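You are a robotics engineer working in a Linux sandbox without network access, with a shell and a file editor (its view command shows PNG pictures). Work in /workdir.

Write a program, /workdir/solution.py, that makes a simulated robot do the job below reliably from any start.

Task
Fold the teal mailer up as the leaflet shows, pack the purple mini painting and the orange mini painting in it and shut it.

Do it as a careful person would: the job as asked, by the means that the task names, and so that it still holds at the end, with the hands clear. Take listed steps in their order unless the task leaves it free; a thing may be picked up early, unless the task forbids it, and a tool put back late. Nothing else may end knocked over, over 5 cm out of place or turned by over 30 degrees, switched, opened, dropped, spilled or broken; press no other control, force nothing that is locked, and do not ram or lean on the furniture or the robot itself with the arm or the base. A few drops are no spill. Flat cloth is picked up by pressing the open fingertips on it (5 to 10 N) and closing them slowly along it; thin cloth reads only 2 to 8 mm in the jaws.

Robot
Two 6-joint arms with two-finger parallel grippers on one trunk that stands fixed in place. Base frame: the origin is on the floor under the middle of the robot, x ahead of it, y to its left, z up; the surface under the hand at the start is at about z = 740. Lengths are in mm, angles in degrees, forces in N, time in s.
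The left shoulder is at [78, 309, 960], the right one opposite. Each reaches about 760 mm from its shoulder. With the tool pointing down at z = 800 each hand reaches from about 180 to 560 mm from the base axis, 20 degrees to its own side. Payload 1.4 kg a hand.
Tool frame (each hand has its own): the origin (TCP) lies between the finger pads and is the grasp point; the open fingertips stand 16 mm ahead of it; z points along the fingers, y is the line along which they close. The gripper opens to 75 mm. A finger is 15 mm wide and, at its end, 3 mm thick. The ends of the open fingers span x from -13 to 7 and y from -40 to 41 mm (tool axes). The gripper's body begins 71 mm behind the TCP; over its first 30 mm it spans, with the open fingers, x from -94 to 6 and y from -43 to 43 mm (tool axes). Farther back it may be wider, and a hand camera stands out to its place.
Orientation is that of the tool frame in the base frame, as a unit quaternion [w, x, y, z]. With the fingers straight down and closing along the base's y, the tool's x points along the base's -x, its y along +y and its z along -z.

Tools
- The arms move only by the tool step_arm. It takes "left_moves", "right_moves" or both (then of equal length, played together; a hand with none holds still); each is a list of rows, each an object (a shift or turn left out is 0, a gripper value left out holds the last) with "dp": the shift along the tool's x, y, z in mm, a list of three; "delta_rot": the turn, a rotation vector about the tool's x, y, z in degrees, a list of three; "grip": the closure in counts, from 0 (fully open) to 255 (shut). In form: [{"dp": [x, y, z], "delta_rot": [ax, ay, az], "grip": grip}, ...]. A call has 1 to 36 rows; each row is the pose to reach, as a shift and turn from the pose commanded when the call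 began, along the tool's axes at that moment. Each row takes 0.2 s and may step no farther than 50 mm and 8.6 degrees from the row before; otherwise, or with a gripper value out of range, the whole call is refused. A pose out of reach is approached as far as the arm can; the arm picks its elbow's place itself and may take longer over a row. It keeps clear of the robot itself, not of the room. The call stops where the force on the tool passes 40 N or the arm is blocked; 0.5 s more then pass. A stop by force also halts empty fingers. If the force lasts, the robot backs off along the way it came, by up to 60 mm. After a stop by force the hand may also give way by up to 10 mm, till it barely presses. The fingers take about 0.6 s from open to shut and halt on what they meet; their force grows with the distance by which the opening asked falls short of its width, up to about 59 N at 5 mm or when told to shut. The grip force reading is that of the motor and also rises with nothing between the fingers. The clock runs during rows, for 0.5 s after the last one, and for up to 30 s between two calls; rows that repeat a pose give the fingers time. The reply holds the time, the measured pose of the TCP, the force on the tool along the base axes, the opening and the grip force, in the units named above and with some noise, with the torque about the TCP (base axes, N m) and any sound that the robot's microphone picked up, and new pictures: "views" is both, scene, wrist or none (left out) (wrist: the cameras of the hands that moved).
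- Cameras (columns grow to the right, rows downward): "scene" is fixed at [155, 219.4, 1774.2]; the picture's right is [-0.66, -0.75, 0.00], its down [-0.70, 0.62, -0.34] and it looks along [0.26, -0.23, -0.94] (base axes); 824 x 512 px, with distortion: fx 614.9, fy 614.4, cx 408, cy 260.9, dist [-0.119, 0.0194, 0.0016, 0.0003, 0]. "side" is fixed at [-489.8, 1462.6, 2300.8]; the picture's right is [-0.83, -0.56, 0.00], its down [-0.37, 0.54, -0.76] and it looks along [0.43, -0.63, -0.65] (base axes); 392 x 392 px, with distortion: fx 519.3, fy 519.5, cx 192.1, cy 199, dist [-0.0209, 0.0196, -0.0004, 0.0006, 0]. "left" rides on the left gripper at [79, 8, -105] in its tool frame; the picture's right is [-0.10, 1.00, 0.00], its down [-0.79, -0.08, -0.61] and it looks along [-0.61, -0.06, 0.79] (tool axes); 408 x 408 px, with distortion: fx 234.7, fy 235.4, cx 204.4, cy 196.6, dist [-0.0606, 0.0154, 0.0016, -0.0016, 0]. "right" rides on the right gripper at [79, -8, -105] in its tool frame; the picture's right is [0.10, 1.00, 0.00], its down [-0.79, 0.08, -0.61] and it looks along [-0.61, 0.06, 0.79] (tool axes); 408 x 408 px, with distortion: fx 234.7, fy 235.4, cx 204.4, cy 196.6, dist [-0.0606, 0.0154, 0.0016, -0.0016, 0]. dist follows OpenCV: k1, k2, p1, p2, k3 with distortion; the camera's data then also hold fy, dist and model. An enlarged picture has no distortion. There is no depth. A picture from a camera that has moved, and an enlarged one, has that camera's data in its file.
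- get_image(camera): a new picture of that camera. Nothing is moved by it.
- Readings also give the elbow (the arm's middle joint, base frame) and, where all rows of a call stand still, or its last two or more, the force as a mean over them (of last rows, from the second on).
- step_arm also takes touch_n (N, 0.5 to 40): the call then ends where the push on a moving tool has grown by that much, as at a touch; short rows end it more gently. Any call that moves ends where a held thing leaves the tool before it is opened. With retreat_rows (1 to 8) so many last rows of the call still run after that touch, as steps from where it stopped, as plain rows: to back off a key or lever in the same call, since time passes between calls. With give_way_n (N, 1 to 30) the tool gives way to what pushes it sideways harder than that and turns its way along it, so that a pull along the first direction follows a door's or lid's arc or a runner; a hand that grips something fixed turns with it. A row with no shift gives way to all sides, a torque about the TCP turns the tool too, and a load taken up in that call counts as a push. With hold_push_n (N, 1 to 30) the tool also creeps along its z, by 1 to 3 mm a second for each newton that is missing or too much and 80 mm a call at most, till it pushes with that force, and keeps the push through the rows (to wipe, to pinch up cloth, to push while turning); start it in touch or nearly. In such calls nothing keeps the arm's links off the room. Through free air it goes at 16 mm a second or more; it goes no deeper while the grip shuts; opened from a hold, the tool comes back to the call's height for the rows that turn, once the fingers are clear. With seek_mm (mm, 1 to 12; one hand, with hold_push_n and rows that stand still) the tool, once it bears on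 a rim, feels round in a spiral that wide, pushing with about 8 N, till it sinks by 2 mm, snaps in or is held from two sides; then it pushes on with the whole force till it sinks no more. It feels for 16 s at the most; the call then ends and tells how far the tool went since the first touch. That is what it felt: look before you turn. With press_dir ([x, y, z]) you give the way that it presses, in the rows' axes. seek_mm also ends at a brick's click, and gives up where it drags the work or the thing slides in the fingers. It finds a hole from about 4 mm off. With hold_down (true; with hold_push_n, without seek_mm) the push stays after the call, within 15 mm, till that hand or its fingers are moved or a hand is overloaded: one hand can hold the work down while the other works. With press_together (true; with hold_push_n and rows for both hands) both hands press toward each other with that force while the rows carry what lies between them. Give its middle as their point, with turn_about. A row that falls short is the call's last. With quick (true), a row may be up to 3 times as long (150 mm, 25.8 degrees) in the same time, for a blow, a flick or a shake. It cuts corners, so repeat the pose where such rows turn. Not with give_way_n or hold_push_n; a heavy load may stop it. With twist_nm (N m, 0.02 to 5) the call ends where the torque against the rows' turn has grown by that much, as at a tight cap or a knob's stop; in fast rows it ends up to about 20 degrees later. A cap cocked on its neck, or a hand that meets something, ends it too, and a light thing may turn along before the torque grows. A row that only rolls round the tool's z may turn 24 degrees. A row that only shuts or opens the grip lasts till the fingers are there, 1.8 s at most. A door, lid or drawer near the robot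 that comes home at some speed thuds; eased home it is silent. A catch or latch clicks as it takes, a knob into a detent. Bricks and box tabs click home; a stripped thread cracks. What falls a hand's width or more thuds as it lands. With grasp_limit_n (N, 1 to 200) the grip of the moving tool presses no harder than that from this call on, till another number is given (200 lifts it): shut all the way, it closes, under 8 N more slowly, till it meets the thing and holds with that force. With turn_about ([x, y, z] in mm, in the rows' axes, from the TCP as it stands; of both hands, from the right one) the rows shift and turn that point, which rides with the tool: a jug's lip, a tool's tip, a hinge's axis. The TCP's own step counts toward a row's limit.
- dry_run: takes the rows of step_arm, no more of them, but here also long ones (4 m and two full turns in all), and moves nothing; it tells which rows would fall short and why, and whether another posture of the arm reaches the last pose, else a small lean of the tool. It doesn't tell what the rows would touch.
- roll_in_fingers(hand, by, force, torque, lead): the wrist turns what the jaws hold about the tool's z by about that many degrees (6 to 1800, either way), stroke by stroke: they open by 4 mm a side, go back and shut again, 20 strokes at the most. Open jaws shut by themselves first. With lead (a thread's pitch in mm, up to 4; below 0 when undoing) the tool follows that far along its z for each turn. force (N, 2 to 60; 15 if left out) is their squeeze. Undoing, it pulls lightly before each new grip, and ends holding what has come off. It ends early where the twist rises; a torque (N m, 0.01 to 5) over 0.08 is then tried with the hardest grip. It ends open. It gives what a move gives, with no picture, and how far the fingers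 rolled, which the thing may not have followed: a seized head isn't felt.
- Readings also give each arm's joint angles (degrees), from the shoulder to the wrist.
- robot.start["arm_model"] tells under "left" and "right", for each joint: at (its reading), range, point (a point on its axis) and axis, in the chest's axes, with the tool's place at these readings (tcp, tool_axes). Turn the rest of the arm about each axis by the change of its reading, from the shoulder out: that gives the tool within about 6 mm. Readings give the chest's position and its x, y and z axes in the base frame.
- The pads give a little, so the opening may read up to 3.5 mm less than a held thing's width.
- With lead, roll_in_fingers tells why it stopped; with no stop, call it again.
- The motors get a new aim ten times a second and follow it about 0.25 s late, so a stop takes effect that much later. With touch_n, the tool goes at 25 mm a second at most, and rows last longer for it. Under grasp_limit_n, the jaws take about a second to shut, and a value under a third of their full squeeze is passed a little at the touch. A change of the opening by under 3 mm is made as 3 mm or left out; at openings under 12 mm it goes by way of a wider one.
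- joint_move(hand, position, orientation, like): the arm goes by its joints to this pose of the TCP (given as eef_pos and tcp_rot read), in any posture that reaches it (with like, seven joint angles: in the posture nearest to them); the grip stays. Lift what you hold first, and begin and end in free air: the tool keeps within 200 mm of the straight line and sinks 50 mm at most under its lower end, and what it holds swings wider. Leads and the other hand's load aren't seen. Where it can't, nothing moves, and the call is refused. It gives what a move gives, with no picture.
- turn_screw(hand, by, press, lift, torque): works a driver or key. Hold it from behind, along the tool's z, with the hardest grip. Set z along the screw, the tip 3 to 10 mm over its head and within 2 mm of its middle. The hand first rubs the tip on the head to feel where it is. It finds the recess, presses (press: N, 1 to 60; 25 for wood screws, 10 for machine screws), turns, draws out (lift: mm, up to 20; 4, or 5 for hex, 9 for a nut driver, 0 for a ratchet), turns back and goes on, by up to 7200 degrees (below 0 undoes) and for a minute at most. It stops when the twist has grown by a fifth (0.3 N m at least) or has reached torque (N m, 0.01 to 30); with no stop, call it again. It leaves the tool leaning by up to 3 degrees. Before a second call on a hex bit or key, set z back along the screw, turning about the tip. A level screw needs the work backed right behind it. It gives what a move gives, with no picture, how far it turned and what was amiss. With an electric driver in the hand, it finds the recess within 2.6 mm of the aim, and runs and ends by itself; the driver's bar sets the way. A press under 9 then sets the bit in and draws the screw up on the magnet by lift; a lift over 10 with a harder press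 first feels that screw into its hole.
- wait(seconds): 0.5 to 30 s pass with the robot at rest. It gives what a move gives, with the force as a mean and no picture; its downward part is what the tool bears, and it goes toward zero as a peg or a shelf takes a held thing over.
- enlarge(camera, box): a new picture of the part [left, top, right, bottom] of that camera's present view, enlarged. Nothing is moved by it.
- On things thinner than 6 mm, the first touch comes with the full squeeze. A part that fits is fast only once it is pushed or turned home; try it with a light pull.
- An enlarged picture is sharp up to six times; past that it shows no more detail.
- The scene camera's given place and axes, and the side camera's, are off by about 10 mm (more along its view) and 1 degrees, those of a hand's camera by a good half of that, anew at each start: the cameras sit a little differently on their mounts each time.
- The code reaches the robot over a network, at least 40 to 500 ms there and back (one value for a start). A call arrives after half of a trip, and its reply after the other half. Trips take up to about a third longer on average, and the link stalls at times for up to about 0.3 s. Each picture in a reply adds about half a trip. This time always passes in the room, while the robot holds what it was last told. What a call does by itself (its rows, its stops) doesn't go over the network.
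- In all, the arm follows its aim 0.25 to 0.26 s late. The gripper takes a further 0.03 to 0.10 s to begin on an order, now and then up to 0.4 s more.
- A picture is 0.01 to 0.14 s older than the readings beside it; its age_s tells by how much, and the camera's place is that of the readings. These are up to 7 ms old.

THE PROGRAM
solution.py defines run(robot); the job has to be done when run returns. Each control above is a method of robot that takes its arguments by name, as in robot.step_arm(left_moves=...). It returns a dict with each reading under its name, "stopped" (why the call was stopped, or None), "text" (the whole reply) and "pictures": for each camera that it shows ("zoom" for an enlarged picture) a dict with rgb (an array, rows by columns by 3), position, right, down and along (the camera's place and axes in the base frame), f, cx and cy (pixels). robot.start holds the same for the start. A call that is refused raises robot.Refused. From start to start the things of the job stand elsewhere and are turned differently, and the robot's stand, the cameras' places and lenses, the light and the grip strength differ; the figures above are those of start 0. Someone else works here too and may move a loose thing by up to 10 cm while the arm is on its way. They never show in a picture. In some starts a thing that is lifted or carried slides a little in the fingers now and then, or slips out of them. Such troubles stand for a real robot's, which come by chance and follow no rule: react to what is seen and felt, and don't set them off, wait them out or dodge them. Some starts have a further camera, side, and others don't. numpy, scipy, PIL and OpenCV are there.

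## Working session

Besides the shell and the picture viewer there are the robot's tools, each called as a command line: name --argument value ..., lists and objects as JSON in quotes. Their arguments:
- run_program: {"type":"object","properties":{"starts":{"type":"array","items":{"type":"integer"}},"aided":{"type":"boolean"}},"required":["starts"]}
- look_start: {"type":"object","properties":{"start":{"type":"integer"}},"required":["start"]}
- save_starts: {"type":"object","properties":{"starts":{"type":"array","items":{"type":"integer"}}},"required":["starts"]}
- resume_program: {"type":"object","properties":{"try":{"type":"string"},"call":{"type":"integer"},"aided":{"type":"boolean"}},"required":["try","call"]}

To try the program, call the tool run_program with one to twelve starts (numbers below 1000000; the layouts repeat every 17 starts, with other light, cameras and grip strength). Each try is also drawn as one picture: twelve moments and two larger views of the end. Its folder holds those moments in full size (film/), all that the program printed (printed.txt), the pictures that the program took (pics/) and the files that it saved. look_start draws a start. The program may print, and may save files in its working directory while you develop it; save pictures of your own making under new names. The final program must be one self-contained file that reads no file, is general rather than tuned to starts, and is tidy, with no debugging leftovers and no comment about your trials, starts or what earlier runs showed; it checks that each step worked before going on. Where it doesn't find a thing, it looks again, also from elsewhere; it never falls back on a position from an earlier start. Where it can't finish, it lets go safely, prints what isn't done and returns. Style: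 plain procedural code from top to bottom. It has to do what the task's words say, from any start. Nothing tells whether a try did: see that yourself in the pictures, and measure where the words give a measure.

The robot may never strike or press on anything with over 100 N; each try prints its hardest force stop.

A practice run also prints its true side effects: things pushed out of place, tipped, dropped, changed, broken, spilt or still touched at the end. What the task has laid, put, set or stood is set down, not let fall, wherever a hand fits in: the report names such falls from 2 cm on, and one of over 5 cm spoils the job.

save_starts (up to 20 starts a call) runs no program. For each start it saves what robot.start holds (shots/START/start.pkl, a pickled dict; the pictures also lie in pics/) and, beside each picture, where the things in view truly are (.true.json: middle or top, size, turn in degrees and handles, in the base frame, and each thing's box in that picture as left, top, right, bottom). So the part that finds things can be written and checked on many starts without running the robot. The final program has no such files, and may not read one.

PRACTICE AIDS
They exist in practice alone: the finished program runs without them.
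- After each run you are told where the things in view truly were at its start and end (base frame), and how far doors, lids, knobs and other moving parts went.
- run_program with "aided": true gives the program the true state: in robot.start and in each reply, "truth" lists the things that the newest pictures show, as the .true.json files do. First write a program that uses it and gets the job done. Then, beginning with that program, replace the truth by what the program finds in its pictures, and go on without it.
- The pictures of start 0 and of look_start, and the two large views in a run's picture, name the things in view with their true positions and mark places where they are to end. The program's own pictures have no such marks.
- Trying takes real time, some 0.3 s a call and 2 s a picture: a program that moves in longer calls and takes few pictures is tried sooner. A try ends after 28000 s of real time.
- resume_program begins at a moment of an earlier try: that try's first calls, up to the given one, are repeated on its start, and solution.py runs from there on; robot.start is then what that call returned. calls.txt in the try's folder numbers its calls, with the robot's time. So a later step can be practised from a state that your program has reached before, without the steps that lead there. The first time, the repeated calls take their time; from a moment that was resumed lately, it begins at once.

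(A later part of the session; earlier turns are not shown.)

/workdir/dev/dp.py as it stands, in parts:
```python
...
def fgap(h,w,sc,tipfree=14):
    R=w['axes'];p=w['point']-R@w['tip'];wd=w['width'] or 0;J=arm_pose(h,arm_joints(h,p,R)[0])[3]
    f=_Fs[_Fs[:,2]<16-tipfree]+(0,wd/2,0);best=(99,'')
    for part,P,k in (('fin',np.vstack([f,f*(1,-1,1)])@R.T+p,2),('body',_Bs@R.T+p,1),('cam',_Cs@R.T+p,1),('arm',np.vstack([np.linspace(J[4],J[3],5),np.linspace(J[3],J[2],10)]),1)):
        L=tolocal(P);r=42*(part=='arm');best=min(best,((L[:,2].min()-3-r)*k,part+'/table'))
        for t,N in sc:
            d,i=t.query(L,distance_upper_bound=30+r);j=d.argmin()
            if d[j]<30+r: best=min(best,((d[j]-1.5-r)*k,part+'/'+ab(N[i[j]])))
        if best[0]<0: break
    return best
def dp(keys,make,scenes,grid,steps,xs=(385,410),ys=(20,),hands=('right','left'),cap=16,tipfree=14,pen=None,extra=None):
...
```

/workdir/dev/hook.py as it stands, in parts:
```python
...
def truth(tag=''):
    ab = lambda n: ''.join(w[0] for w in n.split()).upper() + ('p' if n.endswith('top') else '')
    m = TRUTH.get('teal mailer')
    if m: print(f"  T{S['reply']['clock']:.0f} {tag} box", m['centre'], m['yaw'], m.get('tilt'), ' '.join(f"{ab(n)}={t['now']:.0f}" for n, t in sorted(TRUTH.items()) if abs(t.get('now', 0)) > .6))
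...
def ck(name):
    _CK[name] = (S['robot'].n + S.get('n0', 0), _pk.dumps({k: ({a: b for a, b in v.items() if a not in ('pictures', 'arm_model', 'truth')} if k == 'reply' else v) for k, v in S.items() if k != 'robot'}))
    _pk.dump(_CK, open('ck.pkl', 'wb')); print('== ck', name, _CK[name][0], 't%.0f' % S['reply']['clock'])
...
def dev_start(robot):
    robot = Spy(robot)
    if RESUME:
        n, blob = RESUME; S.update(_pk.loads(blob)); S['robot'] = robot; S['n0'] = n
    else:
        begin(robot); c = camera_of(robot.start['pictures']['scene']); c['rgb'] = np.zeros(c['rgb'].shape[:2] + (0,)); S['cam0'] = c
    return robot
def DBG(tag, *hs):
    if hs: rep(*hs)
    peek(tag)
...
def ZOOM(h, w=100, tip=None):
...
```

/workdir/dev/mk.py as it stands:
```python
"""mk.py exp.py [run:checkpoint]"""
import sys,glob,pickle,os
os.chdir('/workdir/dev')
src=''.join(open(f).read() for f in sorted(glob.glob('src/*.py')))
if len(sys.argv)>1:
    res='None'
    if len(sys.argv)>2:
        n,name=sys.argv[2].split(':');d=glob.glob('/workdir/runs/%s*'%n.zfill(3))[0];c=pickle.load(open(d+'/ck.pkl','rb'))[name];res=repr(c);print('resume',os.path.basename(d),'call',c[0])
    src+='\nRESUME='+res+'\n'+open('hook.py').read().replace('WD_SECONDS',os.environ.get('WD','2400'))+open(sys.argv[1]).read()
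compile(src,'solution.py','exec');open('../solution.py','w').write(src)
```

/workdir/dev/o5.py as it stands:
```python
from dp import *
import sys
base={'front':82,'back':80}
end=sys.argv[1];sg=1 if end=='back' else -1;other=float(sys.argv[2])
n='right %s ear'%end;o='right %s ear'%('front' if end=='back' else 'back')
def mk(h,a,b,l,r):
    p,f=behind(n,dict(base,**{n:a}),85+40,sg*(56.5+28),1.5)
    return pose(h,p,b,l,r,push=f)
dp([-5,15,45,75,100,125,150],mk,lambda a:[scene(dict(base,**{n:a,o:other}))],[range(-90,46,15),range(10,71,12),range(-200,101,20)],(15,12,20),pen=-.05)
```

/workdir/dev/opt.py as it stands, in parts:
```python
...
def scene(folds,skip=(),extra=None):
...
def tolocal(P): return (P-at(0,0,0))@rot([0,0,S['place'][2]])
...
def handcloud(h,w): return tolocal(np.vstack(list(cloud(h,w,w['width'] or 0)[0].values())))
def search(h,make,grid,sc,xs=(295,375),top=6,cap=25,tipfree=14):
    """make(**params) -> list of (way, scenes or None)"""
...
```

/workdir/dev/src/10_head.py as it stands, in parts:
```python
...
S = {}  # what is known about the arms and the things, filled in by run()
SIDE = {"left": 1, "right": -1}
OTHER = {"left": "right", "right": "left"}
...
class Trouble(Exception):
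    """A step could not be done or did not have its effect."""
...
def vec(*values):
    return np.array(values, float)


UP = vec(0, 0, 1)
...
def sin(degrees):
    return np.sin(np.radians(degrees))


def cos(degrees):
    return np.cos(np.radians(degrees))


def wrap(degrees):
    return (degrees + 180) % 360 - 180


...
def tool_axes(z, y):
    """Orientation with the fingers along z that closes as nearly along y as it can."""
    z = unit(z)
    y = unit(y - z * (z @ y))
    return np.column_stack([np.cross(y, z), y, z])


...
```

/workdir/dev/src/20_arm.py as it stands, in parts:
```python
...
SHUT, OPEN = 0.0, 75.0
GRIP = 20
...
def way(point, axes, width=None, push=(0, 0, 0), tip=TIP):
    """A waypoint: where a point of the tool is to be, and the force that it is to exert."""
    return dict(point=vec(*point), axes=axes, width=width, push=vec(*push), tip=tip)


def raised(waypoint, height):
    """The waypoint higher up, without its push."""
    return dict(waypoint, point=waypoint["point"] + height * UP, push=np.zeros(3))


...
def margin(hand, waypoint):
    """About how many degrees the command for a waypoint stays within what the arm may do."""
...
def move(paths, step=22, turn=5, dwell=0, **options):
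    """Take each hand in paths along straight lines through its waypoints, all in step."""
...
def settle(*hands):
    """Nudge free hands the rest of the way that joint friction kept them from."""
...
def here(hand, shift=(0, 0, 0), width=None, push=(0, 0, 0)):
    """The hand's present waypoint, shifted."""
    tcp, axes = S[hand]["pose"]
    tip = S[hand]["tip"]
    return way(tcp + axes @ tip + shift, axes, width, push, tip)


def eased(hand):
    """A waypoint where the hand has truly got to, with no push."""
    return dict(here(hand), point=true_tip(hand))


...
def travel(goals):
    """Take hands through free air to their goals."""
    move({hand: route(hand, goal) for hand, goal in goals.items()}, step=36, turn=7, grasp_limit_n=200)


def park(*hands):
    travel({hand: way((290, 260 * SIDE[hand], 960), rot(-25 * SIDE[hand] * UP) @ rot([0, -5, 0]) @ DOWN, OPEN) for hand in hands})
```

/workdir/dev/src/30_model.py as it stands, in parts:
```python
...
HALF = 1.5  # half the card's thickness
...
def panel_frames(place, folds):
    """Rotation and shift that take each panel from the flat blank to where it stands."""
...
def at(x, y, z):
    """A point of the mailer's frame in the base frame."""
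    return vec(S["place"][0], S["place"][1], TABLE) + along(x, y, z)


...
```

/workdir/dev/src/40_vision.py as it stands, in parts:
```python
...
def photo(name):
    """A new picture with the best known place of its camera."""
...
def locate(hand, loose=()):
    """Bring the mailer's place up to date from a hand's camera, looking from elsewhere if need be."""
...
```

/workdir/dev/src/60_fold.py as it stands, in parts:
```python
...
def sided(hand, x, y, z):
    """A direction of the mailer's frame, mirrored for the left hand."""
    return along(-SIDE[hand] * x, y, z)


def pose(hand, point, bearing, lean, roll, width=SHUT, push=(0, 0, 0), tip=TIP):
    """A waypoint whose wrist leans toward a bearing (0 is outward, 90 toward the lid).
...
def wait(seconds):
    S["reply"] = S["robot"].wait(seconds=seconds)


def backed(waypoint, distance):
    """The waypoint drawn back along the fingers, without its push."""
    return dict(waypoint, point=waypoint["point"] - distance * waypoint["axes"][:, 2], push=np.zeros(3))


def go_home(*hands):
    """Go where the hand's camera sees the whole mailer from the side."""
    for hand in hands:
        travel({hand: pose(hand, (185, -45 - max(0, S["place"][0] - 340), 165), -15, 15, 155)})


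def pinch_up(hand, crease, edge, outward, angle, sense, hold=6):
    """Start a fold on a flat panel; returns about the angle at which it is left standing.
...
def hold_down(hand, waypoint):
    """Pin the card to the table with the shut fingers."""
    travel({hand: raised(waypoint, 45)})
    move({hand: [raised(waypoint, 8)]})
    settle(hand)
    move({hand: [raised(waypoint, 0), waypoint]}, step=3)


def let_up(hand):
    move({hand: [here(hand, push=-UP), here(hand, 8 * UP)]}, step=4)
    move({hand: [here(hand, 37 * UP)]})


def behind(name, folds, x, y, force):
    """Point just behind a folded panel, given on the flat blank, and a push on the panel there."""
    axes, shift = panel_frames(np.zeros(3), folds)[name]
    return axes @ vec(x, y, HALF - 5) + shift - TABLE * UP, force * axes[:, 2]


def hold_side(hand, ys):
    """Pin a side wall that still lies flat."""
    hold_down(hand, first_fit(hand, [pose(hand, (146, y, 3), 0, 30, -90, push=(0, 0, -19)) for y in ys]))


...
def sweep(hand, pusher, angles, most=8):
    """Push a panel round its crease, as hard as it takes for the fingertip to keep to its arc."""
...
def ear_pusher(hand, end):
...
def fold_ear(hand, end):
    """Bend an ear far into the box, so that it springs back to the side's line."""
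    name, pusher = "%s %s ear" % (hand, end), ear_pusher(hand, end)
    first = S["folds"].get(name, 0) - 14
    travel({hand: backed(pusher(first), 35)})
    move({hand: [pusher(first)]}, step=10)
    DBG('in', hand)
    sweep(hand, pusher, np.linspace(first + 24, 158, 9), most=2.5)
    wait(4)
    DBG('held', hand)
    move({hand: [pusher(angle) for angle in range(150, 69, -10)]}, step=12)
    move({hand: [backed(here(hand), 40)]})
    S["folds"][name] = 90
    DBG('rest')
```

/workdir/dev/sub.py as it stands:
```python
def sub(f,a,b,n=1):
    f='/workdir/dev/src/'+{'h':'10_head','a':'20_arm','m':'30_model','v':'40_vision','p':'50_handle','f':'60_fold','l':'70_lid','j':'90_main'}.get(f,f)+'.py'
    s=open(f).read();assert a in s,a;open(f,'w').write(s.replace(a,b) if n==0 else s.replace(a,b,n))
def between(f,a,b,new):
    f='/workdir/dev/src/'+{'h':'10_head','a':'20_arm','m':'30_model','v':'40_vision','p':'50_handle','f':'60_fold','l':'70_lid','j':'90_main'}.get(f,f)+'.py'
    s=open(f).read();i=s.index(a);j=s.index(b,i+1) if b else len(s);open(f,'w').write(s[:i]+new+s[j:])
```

resume_program --try "047_start11" --call 358 --aided true

```text
start 11: the program ran to its end; ended at 731 s after 41 calls; force stops 0; side effects: gift box left side is still touched; picture: runs/048_start11/film.png
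truly, at the start (base frame, mm): teal mailer middle [405.0, 61.0, 741.0], turned -70.0 degrees; purple mini painting middle [314.0, -186.0, 749.0], turned -115.0 degrees; teal mailer inside top [409.0, 62.0, 743.0], turned -70.0 degrees; orange mini painting middle [477.0, -279.0, 749.0], turned 2.0 degrees; teal mailer left front ear middle [285.0, 134.0, 741.0], turned to -0.0 degrees (shut 90.0, open 0.0); teal mailer front wall middle [323.0, 30.0, 741.0], turned to 0.0 degrees (shut 90.0, open 0.0); teal mailer left outer wall middle [363.0, 173.0, 741.0], turned to -0.0 degrees (shut 90.0, open 0.0); teal mailer left wall top middle [351.0, 206.0, 741.0], turned to 0.0 degrees (shut 90.0, open 0.0); teal mailer right front ear middle [362.0, -72.0, 741.0], turned to -0.0 degrees (shut 90.0, open 0.0); teal mailer left inner wall middle [339.0, 238.0, 741.0], turned to 0.0 degrees (shut 90.0, open 0.0); teal mailer right inner wall middle [471.0, -117.0, 741.0], turned to 0.0 degrees (shut 90.0, open 0.0); teal mailer left back ear middle [448.0, 194.0, 741.0], turned to 0.0 degrees (shut 90.0, open 0.0); teal mailer right wall top middle [459.0, -84.0, 741.0], turned to 0.0 degrees (shut 90.0, open 0.0); teal mailer back wall middle [488.0, 91.0, 741.0], turned to -0.0 degrees (shut 90.0, open 0.0); teal mailer right outer wall middle [447.0, -52.0, 741.0], turned to -0.0 degrees (shut 90.0, open 0.0); teal mailer right back ear middle [524.0, -12.0, 741.0], turned to 0.0 degrees (shut 90.0, open 0.0)
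truly, at the end (base frame, mm): teal mailer middle [397.0, 40.0, 741.0], turned -89.0 degrees; purple mini painting middle [278.0, -337.0, 749.0], turned 179.0 degrees; teal mailer inside top [401.0, 40.0, 743.0], turned -89.0 degrees; orange mini painting middle [498.0, -341.0, 749.0], turned -1.0 degrees; teal mailer left wall top middle [394.0, 195.0, 742.0], turned to 1.3 degrees (shut 90.0, open 0.0); teal mailer left outer wall middle [394.0, 160.0, 741.0], turned to -0.0 degrees (shut 90.0, open 0.0); teal mailer left inner wall middle [393.0, 229.0, 742.0], turned to -0.0 degrees (shut 90.0, open 0.0); teal mailer left back ear middle [457.0, 151.0, 771.0], turned to -1.1 degrees (shut 90.0, open 0.0); teal mailer left front ear middle [334.0, 149.0, 771.0], turned to -1.2 degrees (shut 90.0, open 0.0); teal mailer left lid wing middle [470.0, 142.0, 858.0], turned to 0.1 degrees (shut 90.0, open 0.0); teal mailer back wall middle [459.0, 41.0, 773.0], turned to 80.3 degrees (shut 90.0, open 0.0); teal mailer front wall middle [336.0, 39.0, 772.0], turned to 82.3 degrees (shut 90.0, open 0.0); teal mailer right front ear middle [363.0, -45.0, 775.0], turned to 92.0 degrees (shut 90.0, open 0.0); teal mailer lid middle [472.0, 41.0, 858.0], turned to 1.3 degrees (shut 90.0, open 0.0); teal mailer right inner wall middle [400.0, -149.0, 743.0], turned to 1.1 degrees (shut 90.0, open 0.0); teal mailer right wall top middle [400.0, -115.0, 742.0], turned to 1.1 degrees (shut 90.0, open 0.0)
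truly, parts that move: teal mailer left front ear turns from 90 (shut) to 0 (open) degrees: -0 at the start, -1.2 to -0 on the way, -1.2 at the end; teal mailer front wall turns from 90 (shut) to 0 (open) degrees: 0 at the start, 0 to 92.4 on the way, 82.3 at the end; teal mailer left outer wall turns from 90 (shut) to 0 (open) degrees: -0 at the start, -0.1 to 2.3 on the way, -0 at the end; teal mailer left wall top turns from 90 (shut) to 0 (open) degrees: 0 at the start, 0 to 2.4 on the way, 1.3 at the end; teal mailer right front ear turns from 90 (shut) to 0 (open) degrees: -0 at the start, -1.7 to 157.7 on the way, 92 at the end; teal mailer left inner wall turns from 90 (shut) to 0 (open) degrees: 0 at the start, 0 to 0 on the way, -0 at the end; teal mailer right inner wall turns from 90 (shut) to 0 (open) degrees: 0 at the start, 0 to 1.3 on the way, 1.1 at the end; teal mailer left back ear turns from 90 (shut) to 0 (open) degrees: 0 at the start, -6.4 to 0.1 on the way, -1.1 at the end
[70:F0.6 e-1,-3,-1][80:F0.2 e-1,-3,0][90:F0.0 e1,-2,-4][97:F0.5 e2,4,-0][102:F1.5 e1,10,4]   t661 r [ 86.8  46.4 121.7] e[0.5 9.5 4.1] o0.0/38.7
  T661 held box [392.0, 41.0, 742.0] -90.0 0 BW=92 FW=69 LBE=-1 LFE=-1 LWTp=1 L=11 RBE=85 RFE=92 RIW=1 RLW=1 RWTp=1 TF=-1
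  T671 rest box [392.0, 41.0, 742.0] -91.0 0 BW=81 FW=69 LBE=-1 LFE=-1 LWTp=1 L=1 RBE=84 RFE=92 RIW=1 RLW=-2 RWTp=1 TF=-1
[70:F0.6 e-1,5,4][80:F0.5 e-1,1,1][90:F0.6 e-1,-1,-0][97:F0.7 e-0,-5,-4][102:F1.4 e1,-8,-5][102:F2.0 e1,-7,-4][102:F2.3 e2,-4,-3]   t695 r [ 71.7 -53.9  51.5] e[ 1.7 -3.6 -3.3] o75.1/0.1
  T695 held box [397.0, 40.0, 742.0] -89.0 0 BW=81 FW=92 LBE=-1 LFE=-1 LWTp=1 L=1 RBE=84 RFE=92 RIW=1 RLW=-2 RWTp=1 TF=-1
  T709 rest box [397.0, 40.0, 741.0] -89.0 0 BW=80 FW=82 LBE=-1 LFE=-1 LWTp=1 L=1 RBE=84 RFE=92 RIW=1 RLW=-2 RWTp=1 TF=-1
  T730 20s box [397.0, 40.0, 741.0] -89.0 0 BW=80 FW=82 LBE=-1 LFE=-1 LWTp=1 L=1 RBE=84 RFE=92 RIW=1 RLW=-2 RWTp=1 TF=-1
```

```bash
cd /workdir/dev; cat >> src/60_fold.py <<'EOF'


def side_folds(outer, over, hand="right"):
    """Folds of a side whose inner wall is turned by an angle against its outer wall."""
    top = np.interp(over, (20, 60, 180), (0, 22, 90))
    return {hand + " outer": outer, hand + " top": top, hand + " inner": over - top}


def side_roller(hand):
    """The upper fingertip lifts a side and turns it over; the lower one then backs the outer wall."""
    def pusher(angle, force=0.0):
        outer, over = (np.interp(angle, (0, 20, 42, 68, 94, 120, 146, 166, 271), values) for values in (
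            (0, 0, 12, 30, 50, 70, 88, 91, 91), (0, 20, 30, 38, 44, 50, 58, 75, 180)))
        upper, push = behind("right inner", side_folds(outer, over), 198, 0, force)
        upper[2] = max(upper[2], 2)
        lower = behind("right outer", side_folds(91, 0), np.interp(angle, (146, 181, 211, 271), (136, 131, 124, 112)), 0, 0)[0]
        chord = (lower - (3, 0, 0) - upper)[::2]
        lean = np.interp(angle, (20, 94, 146), (53, 58, 50)) if angle < 146 else -np.degrees(np.arctan2(chord[1], chord[0]))
        width = np.interp(angle, (68, 120), (SHUT, 58)) if angle < 146 else np.linalg.norm(chord) - 3
        tilt = np.interp(angle, (42, 146, 200), (8, 22, 28))
        wrist = sided(hand, sin(lean) * cos(tilt), -sin(tilt), cos(lean) * cos(tilt))
        jaws = sided(hand, cos(lean), 0, -sin(lean))
        tip = vec(2, -SIDE[hand] * (width / 2 + 1.5) * -1, 16)
        return way(at(0, 0, 0) + sided(hand, *upper), tool_axes(-wrist, SIDE[hand] * jaws), width, sided(hand, *push), tip)

    return pusher
EOF
cat > o6.py <<'EOF'
from dp import *
base={'front':82,'back':80,**{f'{h} {e} ear':88 for h in SIDE for e in ('front','back')}}
def fo(a): return side_folds(*(np.interp(a, (0, 20, 42, 68, 94, 120, 146, 166, 271), v) for v in ((0, 0, 12, 30, 50, 70, 88, 91, 91), (0, 20, 30, 38, 44, 50, 58, 75, 180))))
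S['place']=vec(350,20,-90);P=side_roller('right');cl=[];scs=[]
for a in (20,42,68,94,120,145,147,166,181,200,220,245,271):
    ms=[]
    for x,y in ((345,20),(360,45),(390,20),(345,-10)):
        S['place']=vec(x,y,-90);ms+=[round(min(margin(h,side_roller(h)(a,2)) for h in SIDE))]
    S['place']=vec(350,20,-90);w=P(a,2);R=w['axes'];p=w['point']-R@w['tip']
    print(a,ms,'B',tolocal(w['point']),'A',tolocal(p+R@(w['tip']*(1,-1,1))),'cam',tolocal(p+R@vec(85,0,-118)),round(w['width']),fgap('right',w,[scene(dict(base,**fo(a)),skip=('right inner','right outer','right top'))]),fgap('right',w,[scene(dict(base,**fo(a)))]))
    if a>120: cl.append(handcloud('right',w)[::5]);scs.append(scene(dict(base,**fo(a)))[0].data)
# mirrored: holder is the right hand
ex=np.vstack(cl+scs)*(-1,1,1)
for fin in (0,1):
  f=dict(base,**(side_folds(91,180) if fin else {}));sc=[scene(f,extra=ex)]
  search('right',lambda X,Y,b,l,r:[(pose('right',(X,Y,3),b,l,r,push=(0,0,-17)),None)],dict(X=(15,30,45),Y=(-15,5,25),b=(-60,-40,-20,0),l=(15,25,35),r=(-200,-180,-150,-120,-90,-60,-30,0)),sc,xs=(345,365),top=5)
EOF
time python3 o6.py
```

```text
20 [21, 26, 32, 21] B [197.  -0.  10.] A [195.  -0.  13.] cam [ 293. -101.   85.] 0 (np.float64(20.166543022848373), 'body/table') (np.float64(-1.736587104182952), 'fin/RI')
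42 [21, 26, 31, 21] B [189.  -0.  40.] A [188.  -0.  42.] cam [ 287. -101.  111.] 0 (np.float64(47.14715989670253), 'body/table') (np.float64(-1.9900603092982434), 'fin/RI')
68 [20, 25, 30, 20] B [168.  -0.  73.] A [166.  -0.  75.] cam [ 262. -108.  138.] 0 (np.float64(76.77321162559133), 'body/table') (np.float64(13.006550909524567), 'fin/RI')
94 [23, 27, 31, 23] B [134.  -0.  96.] A [117.  -0. 123.] cam [ 217. -115.  167.] 29 (99, '') (np.float64(22.216008176693173), 'fin/RI')
120 [26, 29, 37, 26] B [ 94.  -0. 105.] A [ 59.  -0. 154.] cam [ 158. -121.  189.] 58 (99, '') (np.float64(33.82415834209772), 'fin/RI')
145 [22, 25, 33, 22] B [59. -0. 98.] A [ 20.  -0. 145.] cam [ 111. -127.  181.] 58 (np.float64(35.19048297318269), 'fin/RW') (np.float64(30.316562616502566), 'fin/RI')
147 [19, 23, 31, 19] B [57. -0. 97.] A [ 25.  -0. 144.] cam [ 118. -127.  173.] 54 (np.float64(28.31661551320667), 'body/RW') (np.float64(28.288227489967127), 'fin/RI')
166 [17, 21, 29, 17] B [46. -0. 85.] A [  2.  -0. 123.] cam [  82. -131.  170.] 55 (np.float64(26.778379299787876), 'body/RW') (np.float64(26.161746247294666), 'fin/RI')
181 [14, 18, 27, 14] B [43. -0. 74.] A [ -4.   0. 104.] cam [  64. -133.  160.] 52 (np.float64(42.730785541495784), 'fin/RW') (np.float64(23.573460533869188), 'fin/RI')
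200 [10, 14, 24, 10] B [43. -0. 60.] A [-4.  0. 80.] cam [  50. -136.  143.] 48 (np.float64(49.324314519928116), 'fin/RW') (np.float64(19.524476239806646), 'fin/RI')
220 [8, 13, 23, 8] B [47. -0. 46.] A [ 5. -0. 56.] cam [  45. -136.  128.] 41 (np.float64(47.26678777310184), 'fin/RW') (np.float64(15.599496985738838), 'fin/RI')
245 [8, 13, 23, 8] B [59. -0. 32.] A [28. -0. 33.] cam [  47. -136.  112.] 28 (np.float64(31.135988220658163), 'fin/RFE') (np.float64(9.61666411173189), 'fin/RI')
271 [8, 13, 23, 8] B [76. -0. 24.] A [62. -0. 23.] cam [  63. -136.  103.] 11 (np.float64(3.644745341348803), 'fin/RFE') (np.float64(-2.2455426631776656), 'fin/RI')
(7.5, 5, 7, 'body/other', {'X': 45, 'Y': -15, 'b': -60, 'l': 15, 'r': -150})
(1.4, 7, 1, 'fin/other', {'X': 30, 'Y': -15, 'b': -60, 'l': 15, 'r': -120})
(0.0, 4, 0, 'body/other', {'X': 45, 'Y': 25, 'b': -60, 'l': 35, 'r': -180})
(-0.4, 2, 0, 'body/other', {'X': 30, 'Y': -15, 'b': -40, 'l': 25, 'r': -150})
(-0.5, 9, -1, 'body/other', {'X': 45, 'Y': 5, 'b': -40, 'l': 35, 'r': -180})
(4.7, 5, 5, 'fin/RI', {'X': 45, 'Y': -15, 'b': -60, 'l': 15, 'r': -150})
(-0.5, 5, 0, 'body/other', {'X': 30, 'Y': -15, 'b': -60, 'l': 15, 'r': -150})
(-0.6, 2, -1, 'body/RO', {'X': 30, 'Y': -15, 'b': -40, 'l': 25, 'r': -150})
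(-0.8, 7, -1, 'body/other', {'X': 15, 'Y': -15, 'b': -60, 'l': 15, 'r': -120})
(-0.9, 19, -1, 'body/other', {'X': 45, 'Y': 25, 'b': -60, 'l': 25, 'r': -200})
real	2m39.817s
user	2m39.714s
sys	0m0.100s
```

```bash
cd /workdir/dev; sed -i 's/(width \/ 2 + 1.5) \* -1, 16)/(width \/ 2 + 1.5), 16)/' src/60_fold.py; sed -i 's/^from dp import \*/from dp import *\nimport opt; opt.gap=fgap/; s/X=(15,30,45),Y=(-15,5,25),b=(-60,-40,-20,0),l=(15,25,35),r=(-200,-180,-150,-120,-90,-60,-30,0)/X=(15,30,45),Y=(-15,5,25),b=(-60,-40,-20,0),l=(15,25,35),r=(-200,-180,-150,-120,-90,-30,0)/; s/\[::5\]/[::15]/' o6.py; sed -i 's/return best$/return float(round(best[0],1)),best[1]/' dp.py; time python3 o6.py
```

```text
20 [21, 26, 32, 21] B [197.  -0.  10.] A [199.  -0.   8.] cam [ 295. -101.   82.] 0 (17.8, 'body/table') (-2.2, 'fin/RI')
42 [21, 26, 31, 21] B [189.  -0.  40.] A [191.  -0.  37.] cam [ 289. -101.  109.] 0 (44.7, 'body/table') (3.0, 'fin/RI')
68 [20, 25, 30, 20] B [168.  -0.  73.] A [169.  -0.  70.] cam [ 264. -108.  135.] 0 (74.3, 'body/table') (17.8, 'fin/RI')
94 [18, 23, 31, 18] B [134.  -0.  96.] A [151.  -0.  69.] cam [ 234. -115.  140.] 29 (82.1, 'body/table') (28.8, 'fin/RI')
120 [15, 20, 30, 15] B [ 94.  -0. 105.] A [130.  -0.  55.] cam [ 194. -121.  139.] 58 (84.5, 'body/table') (33.4, 'fin/RI')
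145 [12, 17, 27, 12] B [59. -0. 98.] A [98. -0. 51.] cam [ 150. -127.  134.] 58 (39.7, 'fin/RW') (29.5, 'fin/RO')
147 [11, 16, 26, 11] B [57. -0. 97.] A [89. -0. 49.] cam [ 150. -127.  125.] 54 (23.3, 'fin/RFE') (15.5, 'fin/RO')
166 [10, 15, 25, 10] B [46. -0. 85.] A [89. -0. 47.] cam [ 126. -131.  132.] 55 (17.7, 'fin/RFE') (16.0, 'fin/RO')
181 [9, 14, 24, 9] B [43. -0. 74.] A [89. -0. 44.] cam [ 111. -133.  130.] 52 (13.3, 'fin/RFE') (12.2, 'fin/RO')
200 [7, 12, 22, 7] B [43. -0. 60.] A [90. -0. 40.] cam [  97. -136.  123.] 48 (9.0, 'fin/RFE') (8.2, 'fin/RO')
220 [7, 12, 22, 7] B [47. -0. 46.] A [90. -0. 36.] cam [  87. -136.  118.] 41 (5.4, 'fin/RFE') (4.5, 'fin/RO')
245 [8, 13, 23, 8] B [59. -0. 32.] A [90. -0. 31.] cam [  78. -136.  111.] 28 (1.6, 'fin/RFE') (0.0, 'fin/RO')
271 [8, 13, 23, 8] B [76. -0. 24.] A [90. -0. 25.] cam [  77. -136.  104.] 11 (-1.6, 'fin/RFE') (-1.6, 'fin/RFE')
(10.8, 36, 11, 'body/other', {'X': 15, 'Y': 5, 'b': 0, 'l': 35, 'r': -180})
(9.3, 30, 9, 'fin/other', {'X': 45, 'Y': 5, 'b': -20, 'l': 25, 'r': -180})
(9.1, 11, 9, 'body/other', {'X': 45, 'Y': 25, 'b': -60, 'l': 35, 'r': -200})
(8.2, 5, 8, 'body/other', {'X': 45, 'Y': -15, 'b': -60, 'l': 15, 'r': -150})
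(7.5, 5, 8, 'body/other', {'X': 30, 'Y': -15, 'b': -60, 'l': 15, 'r': -150})
(10.8, 36, 11, 'body/other', {'X': 15, 'Y': 5, 'b': 0, 'l': 35, 'r': -180})
(6.3, 5, 6, 'body/RO', {'X': 45, 'Y': -15, 'b': -60, 'l': 15, 'r': -150})
(6.0, 38, 6, 'fin/other', {'X': 30, 'Y': 5, 'b': 0, 'l': 25, 'r': -180})
(5.8, 29, 6, 'body/front', {'X': 15, 'Y': -15, 'b': 0, 'l': 35, 'r': -180})
(5.5, 5, 6, 'body/RT', {'X': 30, 'Y': -15, 'b': -60, 'l': 15, 'r': -150})
real	2m18.261s
user	2m17.356s
sys	0m0.091s
```

```bash
cd /workdir/dev; cat >> src/60_fold.py <<'EOF'


def shift_box(goal):
    """Slide the mailer to a place by its standing front wall."""
    def grip(place, x, sense, width, angle=84):
        axes, shift = panel_frames(place, {"front": angle})["front"]
        return way(axes @ vec(x, -98, HALF) + shift, tool_axes(axes[:, 1], sense * axes[:, 2]), width)

    for _ in range(4):
        start, angle = S["place"], min(84, S["folds"]["front"])
        if (abs(wrap(start - goal)) < (10, 30, 6)).all():
            return
        places = np.linspace(start, start + (goal - start) * (1, 1, 0) + (0, 0, wrap(goal[2] - start[2])), 6)

        def ease(option):
            return min(margin(option[0], raised(grip(place, *option[1:], 40), z)) for place in places for z in (0, 40))

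        hand, x, sense = max([(hand, 28 * sense, sense) for hand in SIDE for sense in (1, -1)], key=ease)
        go_home(OTHER[hand])
        travel({hand: backed(grip(start, x, sense, 40, angle), 45)})
        move({hand: [grip(start, x, sense, 40, angle)]}, step=10)
        move({hand: [grip(start, x, sense, SHUT, angle)]}, dwell=2, grasp_limit_n=GRIP)
        DBG('grip', hand)
        move({hand: [dict(grip(place, x, sense, SHUT), push=-UP) for place in places]}, step=8)
        move({hand: [dict(eased(hand), width=30)]}, dwell=2, grasp_limit_n=200)
        move({hand: [backed(here(hand), 45)]})
        S["place"], S["folds"]["front"] = places[-1], 82
        go_home(hand)
        locate(hand, ["front", "back"])
        DBG('shifted')
    raise Trouble("the mailer could not be slid into place")


def right_wall(hand, end):
    """Push an end wall upright again, after folding its ears has leant it outward."""
    def pusher(angle, force=0.0):
        point, push = behind(end, {end: angle}, 72, 106 if end == "back" else -106, force)
        return pose(hand, point, *{"back": (18, 58, -76), "front": (-50, 46, -70)}[end], push=push)

    travel({hand: backed(pusher(54), 35)})
    move({hand: [pusher(54), pusher(75, .5), pusher(95, 1)]}, step=6, dwell=3)
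    DBG('held', hand)
    move({hand: [pusher(70), backed(pusher(70), 35)]}, step=12)
    S["folds"][end] = 81


def start_side(hand):
    S["folds"][hand + " inner"] = pinch_up(hand, (158, 0), (219.4, 0), (1, 0), 56, -1)
    go_home(hand)
    locate(hand, [hand + " inner"])
    DBG('inner')


def roll_side(hand):
    """Raise a side, roll its inner wall over the ears and squeeze the tabs home."""
    roller = side_roller(hand)
    hold_down(OTHER[hand], pose(OTHER[hand], (20, 5, 3), 0, 32, -180, push=(0, 0, -17)))
    entry = dict(roller(0), point=at(0, 0, 0) + sided(hand, 245, 0, 3))
    travel({hand: raised(entry, 30)})
    move({hand: [raised(entry, 3)]})
    settle(hand)
    move({hand: [dict(entry, point=at(0, 0, 0) + sided(hand, 203, 0, 4))]}, step=5)
    DBG('in', hand); ZOOM(hand)
    for a in np.split(np.linspace(30, 264, 20), 5):
        sweep(hand, roller, a, most=4)
        ZOOM(hand); truth(str(a[-1]))
    move({hand: [dict(roller(271), width=SHUT)]}, dwell=4, grasp_limit_n=GRIP)
    ZOOM(hand); truth('shut')
    move({hand: [dict(eased(hand), width=34)]}, dwell=2, grasp_limit_n=200)
    move({hand: [backed(here(hand), 60)]})
    S["folds"].update(side_folds(90, 180, hand))
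    let_up(OTHER[hand])
    DBG('rest')
EOF
python3 - <<'EOF'
from sub import *
sub('f',"    DBG('in', hand)\n    sweep(hand, pusher, np.linspace(first + 24","    sweep(hand, pusher, np.linspace(first + 24")
sub('f',"    wait(4)\n    DBG('held', hand)\n","    wait(4)\n")
EOF
cat > x2.py <<'EOF'
def run(robot):
    dev_start(robot)
    go_home('left'); locate('left', ['front','back'])
    shift_box(vec(355,25,-90)); ck('shifted')
    hold_side('right', (0,-20))
    for end in ('back','front'): fold_ear('left',end)
    for end in ('front','back'): right_wall('left',end)
    let_up('right'); go_home('right','left'); locate('left', ['front','back']); truth(); ck('ears')
    start_side('right'); ck('pinched')
    roll_side('right'); go_home('right','left'); photo('right'); photo('left'); ck('side1')
EOF
python3 mk.py x2.py 47:rightears
```

```text
resume 047_start11 call 358
```

resume_program --try "047_start11" --call 358 --aided true

```text
start 11: the program crashed; ended at 640 s after 5 calls; force stops 0; side effects: none; picture: runs/049_start11/film.png
truly, at the start (base frame, mm): teal mailer middle [405.0, 61.0, 741.0], turned -70.0 degrees; purple mini painting middle [314.0, -186.0, 749.0], turned -115.0 degrees; teal mailer inside top [409.0, 62.0, 743.0], turned -70.0 degrees; orange mini painting middle [477.0, -279.0, 749.0], turned 2.0 degrees; teal mailer left front ear middle [285.0, 134.0, 741.0], turned to -0.0 degrees (shut 90.0, open 0.0); teal mailer front wall middle [323.0, 30.0, 741.0], turned to 0.0 degrees (shut 90.0, open 0.0); teal mailer left outer wall middle [363.0, 173.0, 741.0], turned to -0.0 degrees (shut 90.0, open 0.0); teal mailer left wall top middle [351.0, 206.0, 741.0], turned to 0.0 degrees (shut 90.0, open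 0.0); teal mailer right front ear middle [362.0, -72.0, 741.0], turned to -0.0 degrees (shut 90.0, open 0.0); teal mailer left inner wall middle [339.0, 238.0, 741.0], turned to 0.0 degrees (shut 90.0, open 0.0); teal mailer right inner wall middle [471.0, -117.0, 741.0], turned to 0.0 degrees (shut 90.0, open 0.0); teal mailer left back ear middle [448.0, 194.0, 741.0], turned to 0.0 degrees (shut 90.0, open 0.0); teal mailer right wall top middle [459.0, -84.0, 741.0], turned to 0.0 degrees (shut 90.0, open 0.0); teal mailer back wall middle [488.0, 91.0, 741.0], turned to -0.0 degrees (shut 90.0, open 0.0); teal mailer right outer wall middle [447.0, -52.0, 741.0], turned to -0.0 degrees (shut 90.0, open 0.0); teal mailer right back ear middle [524.0, -12.0, 741.0], turned to 0.0 degrees (shut 90.0, open 0.0)
truly, at the end (base frame, mm): teal mailer middle [393.0, 41.0, 742.0], turned -90.0 degrees; purple mini painting middle [278.0, -337.0, 749.0], turned 179.0 degrees; teal mailer inside top [397.0, 41.0, 743.0], turned -90.0 degrees; orange mini painting middle [498.0, -341.0, 749.0], turned -1.0 degrees; teal mailer front wall middle [325.0, 42.0, 771.0], turned to 68.6 degrees (shut 90.0, open 0.0); teal mailer right front ear middle [348.0, -43.0, 779.0], turned to 92.0 degrees (shut 90.0, open 0.0); teal mailer left front ear middle [325.0, 151.0, 769.0], turned to -1.2 degrees (shut 90.0, open 0.0); teal mailer back wall middle [463.0, 41.0, 770.0], turned to 65.0 degrees (shut 90.0, open 0.0); teal mailer left outer wall middle [393.0, 161.0, 742.0], turned to -0.0 degrees (shut 90.0, open 0.0); teal mailer right back ear middle [439.0, -46.0, 779.0], turned to 84.6 degrees (shut 90.0, open 0.0); teal mailer lid middle [498.0, 40.0, 849.0], turned to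 1.1 degrees (shut 90.0, open 0.0); teal mailer right outer wall middle [392.0, -79.0, 741.0], turned to 0.0 degrees (shut 90.0, open 0.0); teal mailer left back ear middle [463.0, 151.0, 769.0], turned to -1.1 degrees (shut 90.0, open 0.0); teal mailer left wall top middle [394.0, 196.0, 742.0], turned to 1.3 degrees (shut 90.0, open 0.0); teal mailer left lid wing middle [499.0, 141.0, 849.0], turned to 0.1 degrees (shut 90.0, open 0.0); teal mailer right inner wall middle [392.0, -148.0, 743.0], turned to 1.3 degrees (shut 90.0, open 0.0)
truly, parts that move: teal mailer left front ear turns from 90 (shut) to 0 (open) degrees: -0 at the start, -1.2 to -0 on the way, -1.2 at the end; teal mailer front wall turns from 90 (shut) to 0 (open) degrees: 0 at the start, 0 to 68.6 on the way, 68.6 at the end; teal mailer left outer wall turns from 90 (shut) to 0 (open) degrees: -0 at the start, -0 to -0 on the way, -0 at the end; teal mailer left wall top turns from 90 (shut) to 0 (open) degrees: 0 at the start, 0 to 1.3 on the way, 1.3 at the end; teal mailer right front ear turns from 90 (shut) to 0 (open) degrees: -0 at the start, -0 to 92 on the way, 92 at the end; teal mailer left inner wall turns from 90 (shut) to 0 (open) degrees: 0 at the start, 0 to 0 on the way, -0 at the end; teal mailer right inner wall turns from 90 (shut) to 0 (open) degrees: 0 at the start, 0 to 1.3 on the way, 1.3 at the end; teal mailer left back ear turns from 90 (shut) to 0 (open) degrees: 0 at the start, -1.1 to 0 on the way, -1.1 at the end
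  >> left hand out of reach, approached as far as the arm can: row 7 (row 7: the arm would meet the other arm; short by 19.0 mm and 2.0 degrees)
Traceback (most recent call last):
  File "solution.py", line 1463, in run
    shift_box(vec(355,25,-90)); ck('shifted')
    ~~~~~~~~~^^^^^^^^^^^^^^^^^
  File "solution.py", line 1307, in shift_box
    travel({hand: backed(grip(start, x, sense, 40, angle), 45)})
    ~~~~~~^^^^^^^^^^^^^^^^^^^^^^^^^^^^^^^^^^^^^^^^^^^^^^^^^^^^^^
  File "solution.py", line 383, in travel
    move({hand: route(hand, goal) for hand, goal in goals.items()}, step=36, turn=7, grasp_limit_n=200)
    ~~~~^^^^^^^^^^^^^^^^^^^^^^^^^^^^^^^^^^^^^^^^^^^^^^^^^^^^^^^^^^^^^^^^^^^^^^^^^^^^^^^^^^^^^^^^^^^^^^^
  File "solution.py", line 276, in move
    send({hand: own + own[-1:] * dwell for hand, own in rows.items()}, **options)
    ~~~~^^^^^^^^^^^^^^^^^^^^^^^^^^^^^^^^^^^^^^^^^^^^^^^^^^^^^^^^^^^^^^^^^^^^^^^^^
  File "solution.py", line 248, in send
    raise Trouble("a move was cut short: %s" % (reply["stopped"] or "out of reach"))
<run_path>.Trouble: a move was cut short: out of reach
```

```bash
cd /workdir/dev; python3 - <<'EOF'
from sub import *
sub('f','(hand, 28 * sense, sense)','(hand, -28 * sense, sense)')
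sub('f','        go_home(OTHER[hand])\n        travel({hand: backed(grip(start','        park(OTHER[hand]); print(hand, x)\n        travel({hand: backed(grip(start')
EOF
python3 mk.py x2.py 47:rightears
```

```text
resume 047_start11 call 358
```

resume_program --try "047_start11" --call 358 --aided true

```text
start 11: the program crashed; ended at 699 s after 35 calls; force stops 0; side effects: gift box right side is still touched; picture: runs/050_start11/film.png
truly, at the start (base frame, mm): teal mailer middle [405.0, 61.0, 741.0], turned -70.0 degrees; purple mini painting middle [314.0, -186.0, 749.0], turned -115.0 degrees; teal mailer inside top [409.0, 62.0, 743.0], turned -70.0 degrees; orange mini painting middle [477.0, -279.0, 749.0], turned 2.0 degrees; teal mailer left front ear middle [285.0, 134.0, 741.0], turned to -0.0 degrees (shut 90.0, open 0.0); teal mailer front wall middle [323.0, 30.0, 741.0], turned to 0.0 degrees (shut 90.0, open 0.0); teal mailer left outer wall middle [363.0, 173.0, 741.0], turned to -0.0 degrees (shut 90.0, open 0.0); teal mailer left wall top middle [351.0, 206.0, 741.0], turned to 0.0 degrees (shut 90.0, open 0.0); teal mailer right front ear middle [362.0, -72.0, 741.0], turned to -0.0 degrees (shut 90.0, open 0.0); teal mailer left inner wall middle [339.0, 238.0, 741.0], turned to 0.0 degrees (shut 90.0, open 0.0); teal mailer right inner wall middle [471.0, -117.0, 741.0], turned to 0.0 degrees (shut 90.0, open 0.0); teal mailer left back ear middle [448.0, 194.0, 741.0], turned to 0.0 degrees (shut 90.0, open 0.0); teal mailer right wall top middle [459.0, -84.0, 741.0], turned to 0.0 degrees (shut 90.0, open 0.0); teal mailer back wall middle [488.0, 91.0, 741.0], turned to -0.0 degrees (shut 90.0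, open 0.0); teal mailer right outer wall middle [447.0, -52.0, 741.0], turned to -0.0 degrees (shut 90.0, open 0.0); teal mailer right back ear middle [524.0, -12.0, 741.0], turned to 0.0 degrees (shut 90.0, open 0.0)
truly, at the end (base frame, mm): teal mailer middle [351.0, 23.0, 742.0], turned -91.0 degrees; purple mini painting middle [278.0, -337.0, 749.0], turned 179.0 degrees; teal mailer inside top [355.0, 23.0, 743.0], turned -91.0 degrees; orange mini painting middle [498.0, -341.0, 749.0], turned -1.0 degrees; teal mailer right wall top middle [349.0, -132.0, 742.0], turned to 1.1 degrees (shut 90.0, open 0.0); teal mailer right outer wall middle [349.0, -97.0, 741.0], turned to -0.0 degrees (shut 90.0, open 0.0); teal mailer right inner wall middle [348.0, -166.0, 743.0], turned to 1.2 degrees (shut 90.0, open 0.0); teal mailer left back ear middle [403.0, 105.0, 780.0], turned to 92.7 degrees (shut 90.0, open 0.0); teal mailer left wall top middle [354.0, 177.0, 742.0], turned to 1.1 degrees (shut 90.0, open 0.0); teal mailer right front ear middle [314.0, -61.0, 775.0], turned to 92.0 degrees (shut 90.0, open 0.0); teal mailer left outer wall middle [353.0, 143.0, 741.0], turned to -0.0 degrees (shut 90.0, open 0.0); teal mailer left inner wall middle [354.0, 212.0, 742.0], turned to -0.0 degrees (shut 90.0, open 0.0); teal mailer right back ear middle [400.0, -66.0, 780.0], turned to 84.5 degrees (shut 90.0, open 0.0); teal mailer left lid wing middle [469.0, 121.0, 844.0], turned to 0.1 degrees (shut 90.0, open 0.0); teal mailer left front ear middle [292.0, 134.0, 771.0], turned to -1.2 degrees (shut 90.0, open 0.0); teal mailer right lid wing middle [466.0, -80.0, 843.0], turned to -2.3 degrees (shut 90.0, open 0.0)
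truly, parts that move: teal mailer left front ear turns from 90 (shut) to 0 (open) degrees: -0 at the start, -1.2 to -0 on the way, -1.2 at the end; teal mailer front wall turns from 90 (shut) to 0 (open) degrees: 0 at the start, 0 to 82 on the way, 82 at the end; teal mailer left outer wall turns from 90 (shut) to 0 (open) degrees: -0 at the start, -0 to -0 on the way, -0 at the end; teal mailer left wall top turns from 90 (shut) to 0 (open) degrees: 0 at the start, 0 to 1.3 on the way, 1.1 at the end; teal mailer right front ear turns from 90 (shut) to 0 (open) degrees: -0 at the start, -0 to 92 on the way, 92 at the end; teal mailer left inner wall turns from 90 (shut) to 0 (open) degrees: 0 at the start, 0 to 0 on the way, -0 at the end; teal mailer right inner wall turns from 90 (shut) to 0 (open) degrees: 0 at the start, 0 to 1.3 on the way, 1.2 at the end; teal mailer left back ear turns from 90 (shut) to 0 (open) degrees: 0 at the start, -1.1 to 159.3 on the way, 92.7 at the end
right 28
   t647 r [ 30.3 -70.9  38.3] e[ 2.3 -0.8 -2.4] o2.7/21.4
  T647 grip box [392.0, 42.0, 741.0] -90.0 0 BW=65 FW=70 LBE=-1 LFE=-1 LWTp=1 L=1 RBE=84 RFE=92 RIW=1 RLW=-2 RWTp=1 TF=-1
  T656 shifted box [351.0, 23.0, 741.0] -91.0 0 BW=66 FW=82 LBE=-1 LFE=-1 LWTp=1 RBE=84 RFE=92 RIW=1 RLW=-2 RWTp=1 TF=-1
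== ck shifted 372 t656
[10:F1.0 e-1,0,1][28:F1.4 e-1,3,2][47:F1.7 e-1,4,-0][66:F1.8 e0,1,0][84:F2.0 e-1,-1,-2][102:F2.0 e0,-1,-0][121:F2.2 e-0,-0,0][140:F2.2 e-2,-2,-4][158:F1.9 e-4,2,-4]  T698 rest box [351.0, 23.0, 742.0] -91.0 0 BW=60 FW=82 LBE=93 LFE=-1 LWTp=1 RBE=84 RFE=92 RIW=1 RLW=-2 RWTp=1 TF=-1
Traceback (most recent call last):
  File "solution.py", line 1465, in run
    for end in ('back','front'): fold_ear('left',end)
                                 ~~~~~~~~^^^^^^^^^^^^
  File "solution.py", line 1254, in fold_ear
    travel({hand: backed(pusher(first), 35)})
    ~~~~~~^^^^^^^^^^^^^^^^^^^^^^^^^^^^^^^^^^^
  File "solution.py", line 383, in travel
    move({hand: route(hand, goal) for hand, goal in goals.items()}, step=36, turn=7, grasp_limit_n=200)
    ~~~~^^^^^^^^^^^^^^^^^^^^^^^^^^^^^^^^^^^^^^^^^^^^^^^^^^^^^^^^^^^^^^^^^^^^^^^^^^^^^^^^^^^^^^^^^^^^^^^
  File "solution.py", line 260, in move
    raise Trouble("the %s arm can't reach a waypoint" % hand)
<run_path>.Trouble: the left arm can't reach a waypoint
```

```bash
cd /workdir/dev; cat fake.py; sed -i 's/pen=-.05)/pen=-.05,xs=(340,365),ys=(0,45))/; s/base={.front.:82,.back.:80}/base={"front":76,"back":70}/' o5.py; (python3 o5.py back 0 > /tmp/a.txt & python3 o5.py front 90 > /tmp/b.txt; wait); cat /tmp/a.txt /tmp/b.txt
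```

```text
"""run step code without physics: reports IK limits"""
from clr import *
import clr,sys
class Fake:
    def step_arm(s,**k):
        r=dict(S['reply'],text='',stopped=None)
        for h in SIDE:
            if h+'_moves' in k:
                p,R=S[h]['command'];q=Rotation.from_matrix(R).as_quat();r[h+'_eef_pos']=p;r[h+'_tcp_rot']=[q[3],*q[:3]]
                pr=np.zeros(3);rr=np.eye(3)
                for row in k[h+'_moves']:
                    if 'grip' in row: r[h+'_opening']=max(75*(1-row['grip']/255),s.stop)
                    d=np.linalg.norm(vec(*row['dp'])-pr);a=np.linalg.norm(rotvec(rr.T@rot(row['delta_rot'])));pr=vec(*row['dp']);rr=rot(row['delta_rot'])
                    if d>50 or a>8.6: print('  ROW too long',h,round(d),round(a,1),s.where())
        return r
    def where(s):
        f=sys._getframe();o=[]
        while f: o.append('%s:%d'%(f.f_code.co_name,f.f_lineno));f=f.f_back
        return [x for x in o if not x.startswith(('where','step_arm','send','move','<','ma'))][:2]
    def wait(s,seconds): return S['reply']
    stop=58
    start={h+k:v for h in SIDE for k,v in(('_eef_pos',[300,280*SIDE[h],950]),('_tcp_rot',[0,0,1,0]),('_opening',75))}
clr.locate=lambda *a,**k:None;clr.settle=lambda *a:None;clr.DBG=lambda *a:None;clr.ZOOM=clr.DBG2=lambda *a:None;clr.true_tip=lambda h:clr.here(h)["point"]
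_ma=clr.motor_aim;LOW={}
def ma(h,tcp,axes,push,tip):
    q=_ma(h,tcp,axes,push,tip);m=min(arm_joints(h,tcp,axes)[1],arm_joints(h,*arm_pose(h,q)[:2])[1]+2)
    k=(h,*S['robot'].where())
    if m<3 and m<LOW.get(k,(9,))[0]: LOW[k]=(round(m),q.round())
    return q
clr.motor_aim=ma
def trial(f,places=((300,20,-90),(350,20,-90),(430,30,-90))):
    for p in places:
        begin(Fake());S['place']=vec(*p);S['table']=dict(near=p[0]-135,far=p[0]+300,right=-450);LOW.clear()
        try: f()
        except Trouble as e: print(p,'TROUBLE',e,__import__('traceback').format_exc().split('\n')[-5:-3])
        print(p,LOW)
-5 [ 30.  46. -60.] (1, -1, 'fin/RBE')
15 [ 30.  46. -40.] (7, 6, 'fin/RBE')
45 [ 15.  46. -40.] (34, 12, 'fin/RBE')
75 [  0.  46. -40.] (41, 18, 'fin/RBE')
100 [-15.  46. -60.] (37, 20, 'body/RW')
125 [-30.  46. -60.] (23, 27, 'fin/RBE')
150 [-30.  46. -60.] (22, 12, 'body/RW')
-5 [ -30.   46. -200.] (2, -2, 'fin/RFE')
15 [ -15.   58. -200.] (7, 3, 'fin/RFE')
45 [ -15.   58. -200.] (11, 8, 'fin/RFE')
75 [   0.   58. -200.] (17, 13, 'fin/RFE')
100 [   0.   58. -180.] (30, 13, 'fin/RFE')
125 [   0.   58. -180.] (30, 14, 'fin/RFE')
150 [   0.   58. -180.] (27, 13, 'fin/RFE')
```

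```bash
cd /workdir/dev; cat > o7.py <<'EOF'
from dp import *
for end,f in (('back',62),('back',80),('front',70),('front',82)):
  for x in (350,360,370,380,390,400):
    S['folds']={end:f};o=[]
    for y in (0,20,45):
      S['place']=vec(x,y,-90)
      o.append([round(min(margin(h,g(ear_pusher(h,end)(-14,1))) for h in SIDE)) for g in (lambda w:w,lambda w:backed(w,35),lambda w:raised(w,45),lambda w:dict(w,point=w['point']+(0,-20*np.sign(w['point'][1]-y)*-1,0)))])
    print(end,f,x,o)
EOF
python3 o7.py
```

```text
back 62 350 [[26, 17, 22, 22], [22, 13, 18, 18], [17, 8, 13, 12]]
back 62 360 [[23, 14, 19, 19], [19, 10, 15, 15], [14, 4, 10, 9]]
back 62 370 [[20, 11, 16, 16], [16, 6, 12, 11], [10, 0, 7, 6]]
back 62 380 [[17, 6, 13, 12], [12, 1, 9, 8], [6, -6, 3, 2]]
back 62 390 [[12, 0, 9, 8], [8, -8, 4, 2], [1, -13, -2, -4]]
back 62 400 [[4, -8, 3, 0], [0, -11, -2, -7], [-8, -17, -12, -10]]
back 80 350 [[28, 18, 23, 23], [23, 14, 19, 19], [18, 9, 14, 14]]
back 80 360 [[25, 16, 21, 21], [21, 11, 16, 16], [15, 6, 11, 11]]
back 80 370 [[22, 13, 18, 18], [18, 8, 14, 13], [12, 3, 8, 8]]
back 80 380 [[19, 9, 15, 14], [14, 4, 11, 10], [9, -2, 5, 4]]
back 80 390 [[15, 4, 11, 11], [11, -1, 7, 6], [5, -9, 1, 0]]
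back 80 400 [[10, -3, 7, 6], [6, -11, 2, 0], [0, -14, -4, -7]]
front 70 350 [[-1, -6, -1, -1], [-1, -6, -2, -1], [-1, -4, -1, 1]]
front 70 360 [[2, -4, 1, 1], [1, -4, 1, 1], [2, -2, 1, 3]]
front 70 370 [[4, -2, 3, 3], [3, -1, 3, 4], [4, 0, 4, 5]]
front 70 380 [[6, 1, 5, 6], [6, 1, 5, 6], [6, 2, 6, 7]]
front 70 390 [[8, 3, 8, 8], [8, 3, 7, 8], [8, 4, 8, 9]]
front 70 400 [[11, 5, 10, 10], [10, 5, 10, 10], [10, 7, 10, 11]]
front 82 350 [[0, -5, 0, 0], [0, -5, 0, 0], [0, -3, 1, 2]]
front 82 360 [[3, -3, 2, 2], [2, -2, 2, 2], [2, -1, 3, 4]]
front 82 370 [[5, 0, 5, 4], [4, 0, 4, 5], [5, 1, 5, 6]]
front 82 380 [[7, 2, 7, 7], [7, 2, 7, 7], [7, 4, 7, 8]]
front 82 390 [[9, 4, 9, 9], [9, 4, 9, 9], [9, 6, 9, 10]]
front 82 400 [[12, 6, 11, 11], [11, 7, 11, 11], [12, 8, 12, 12]]
```

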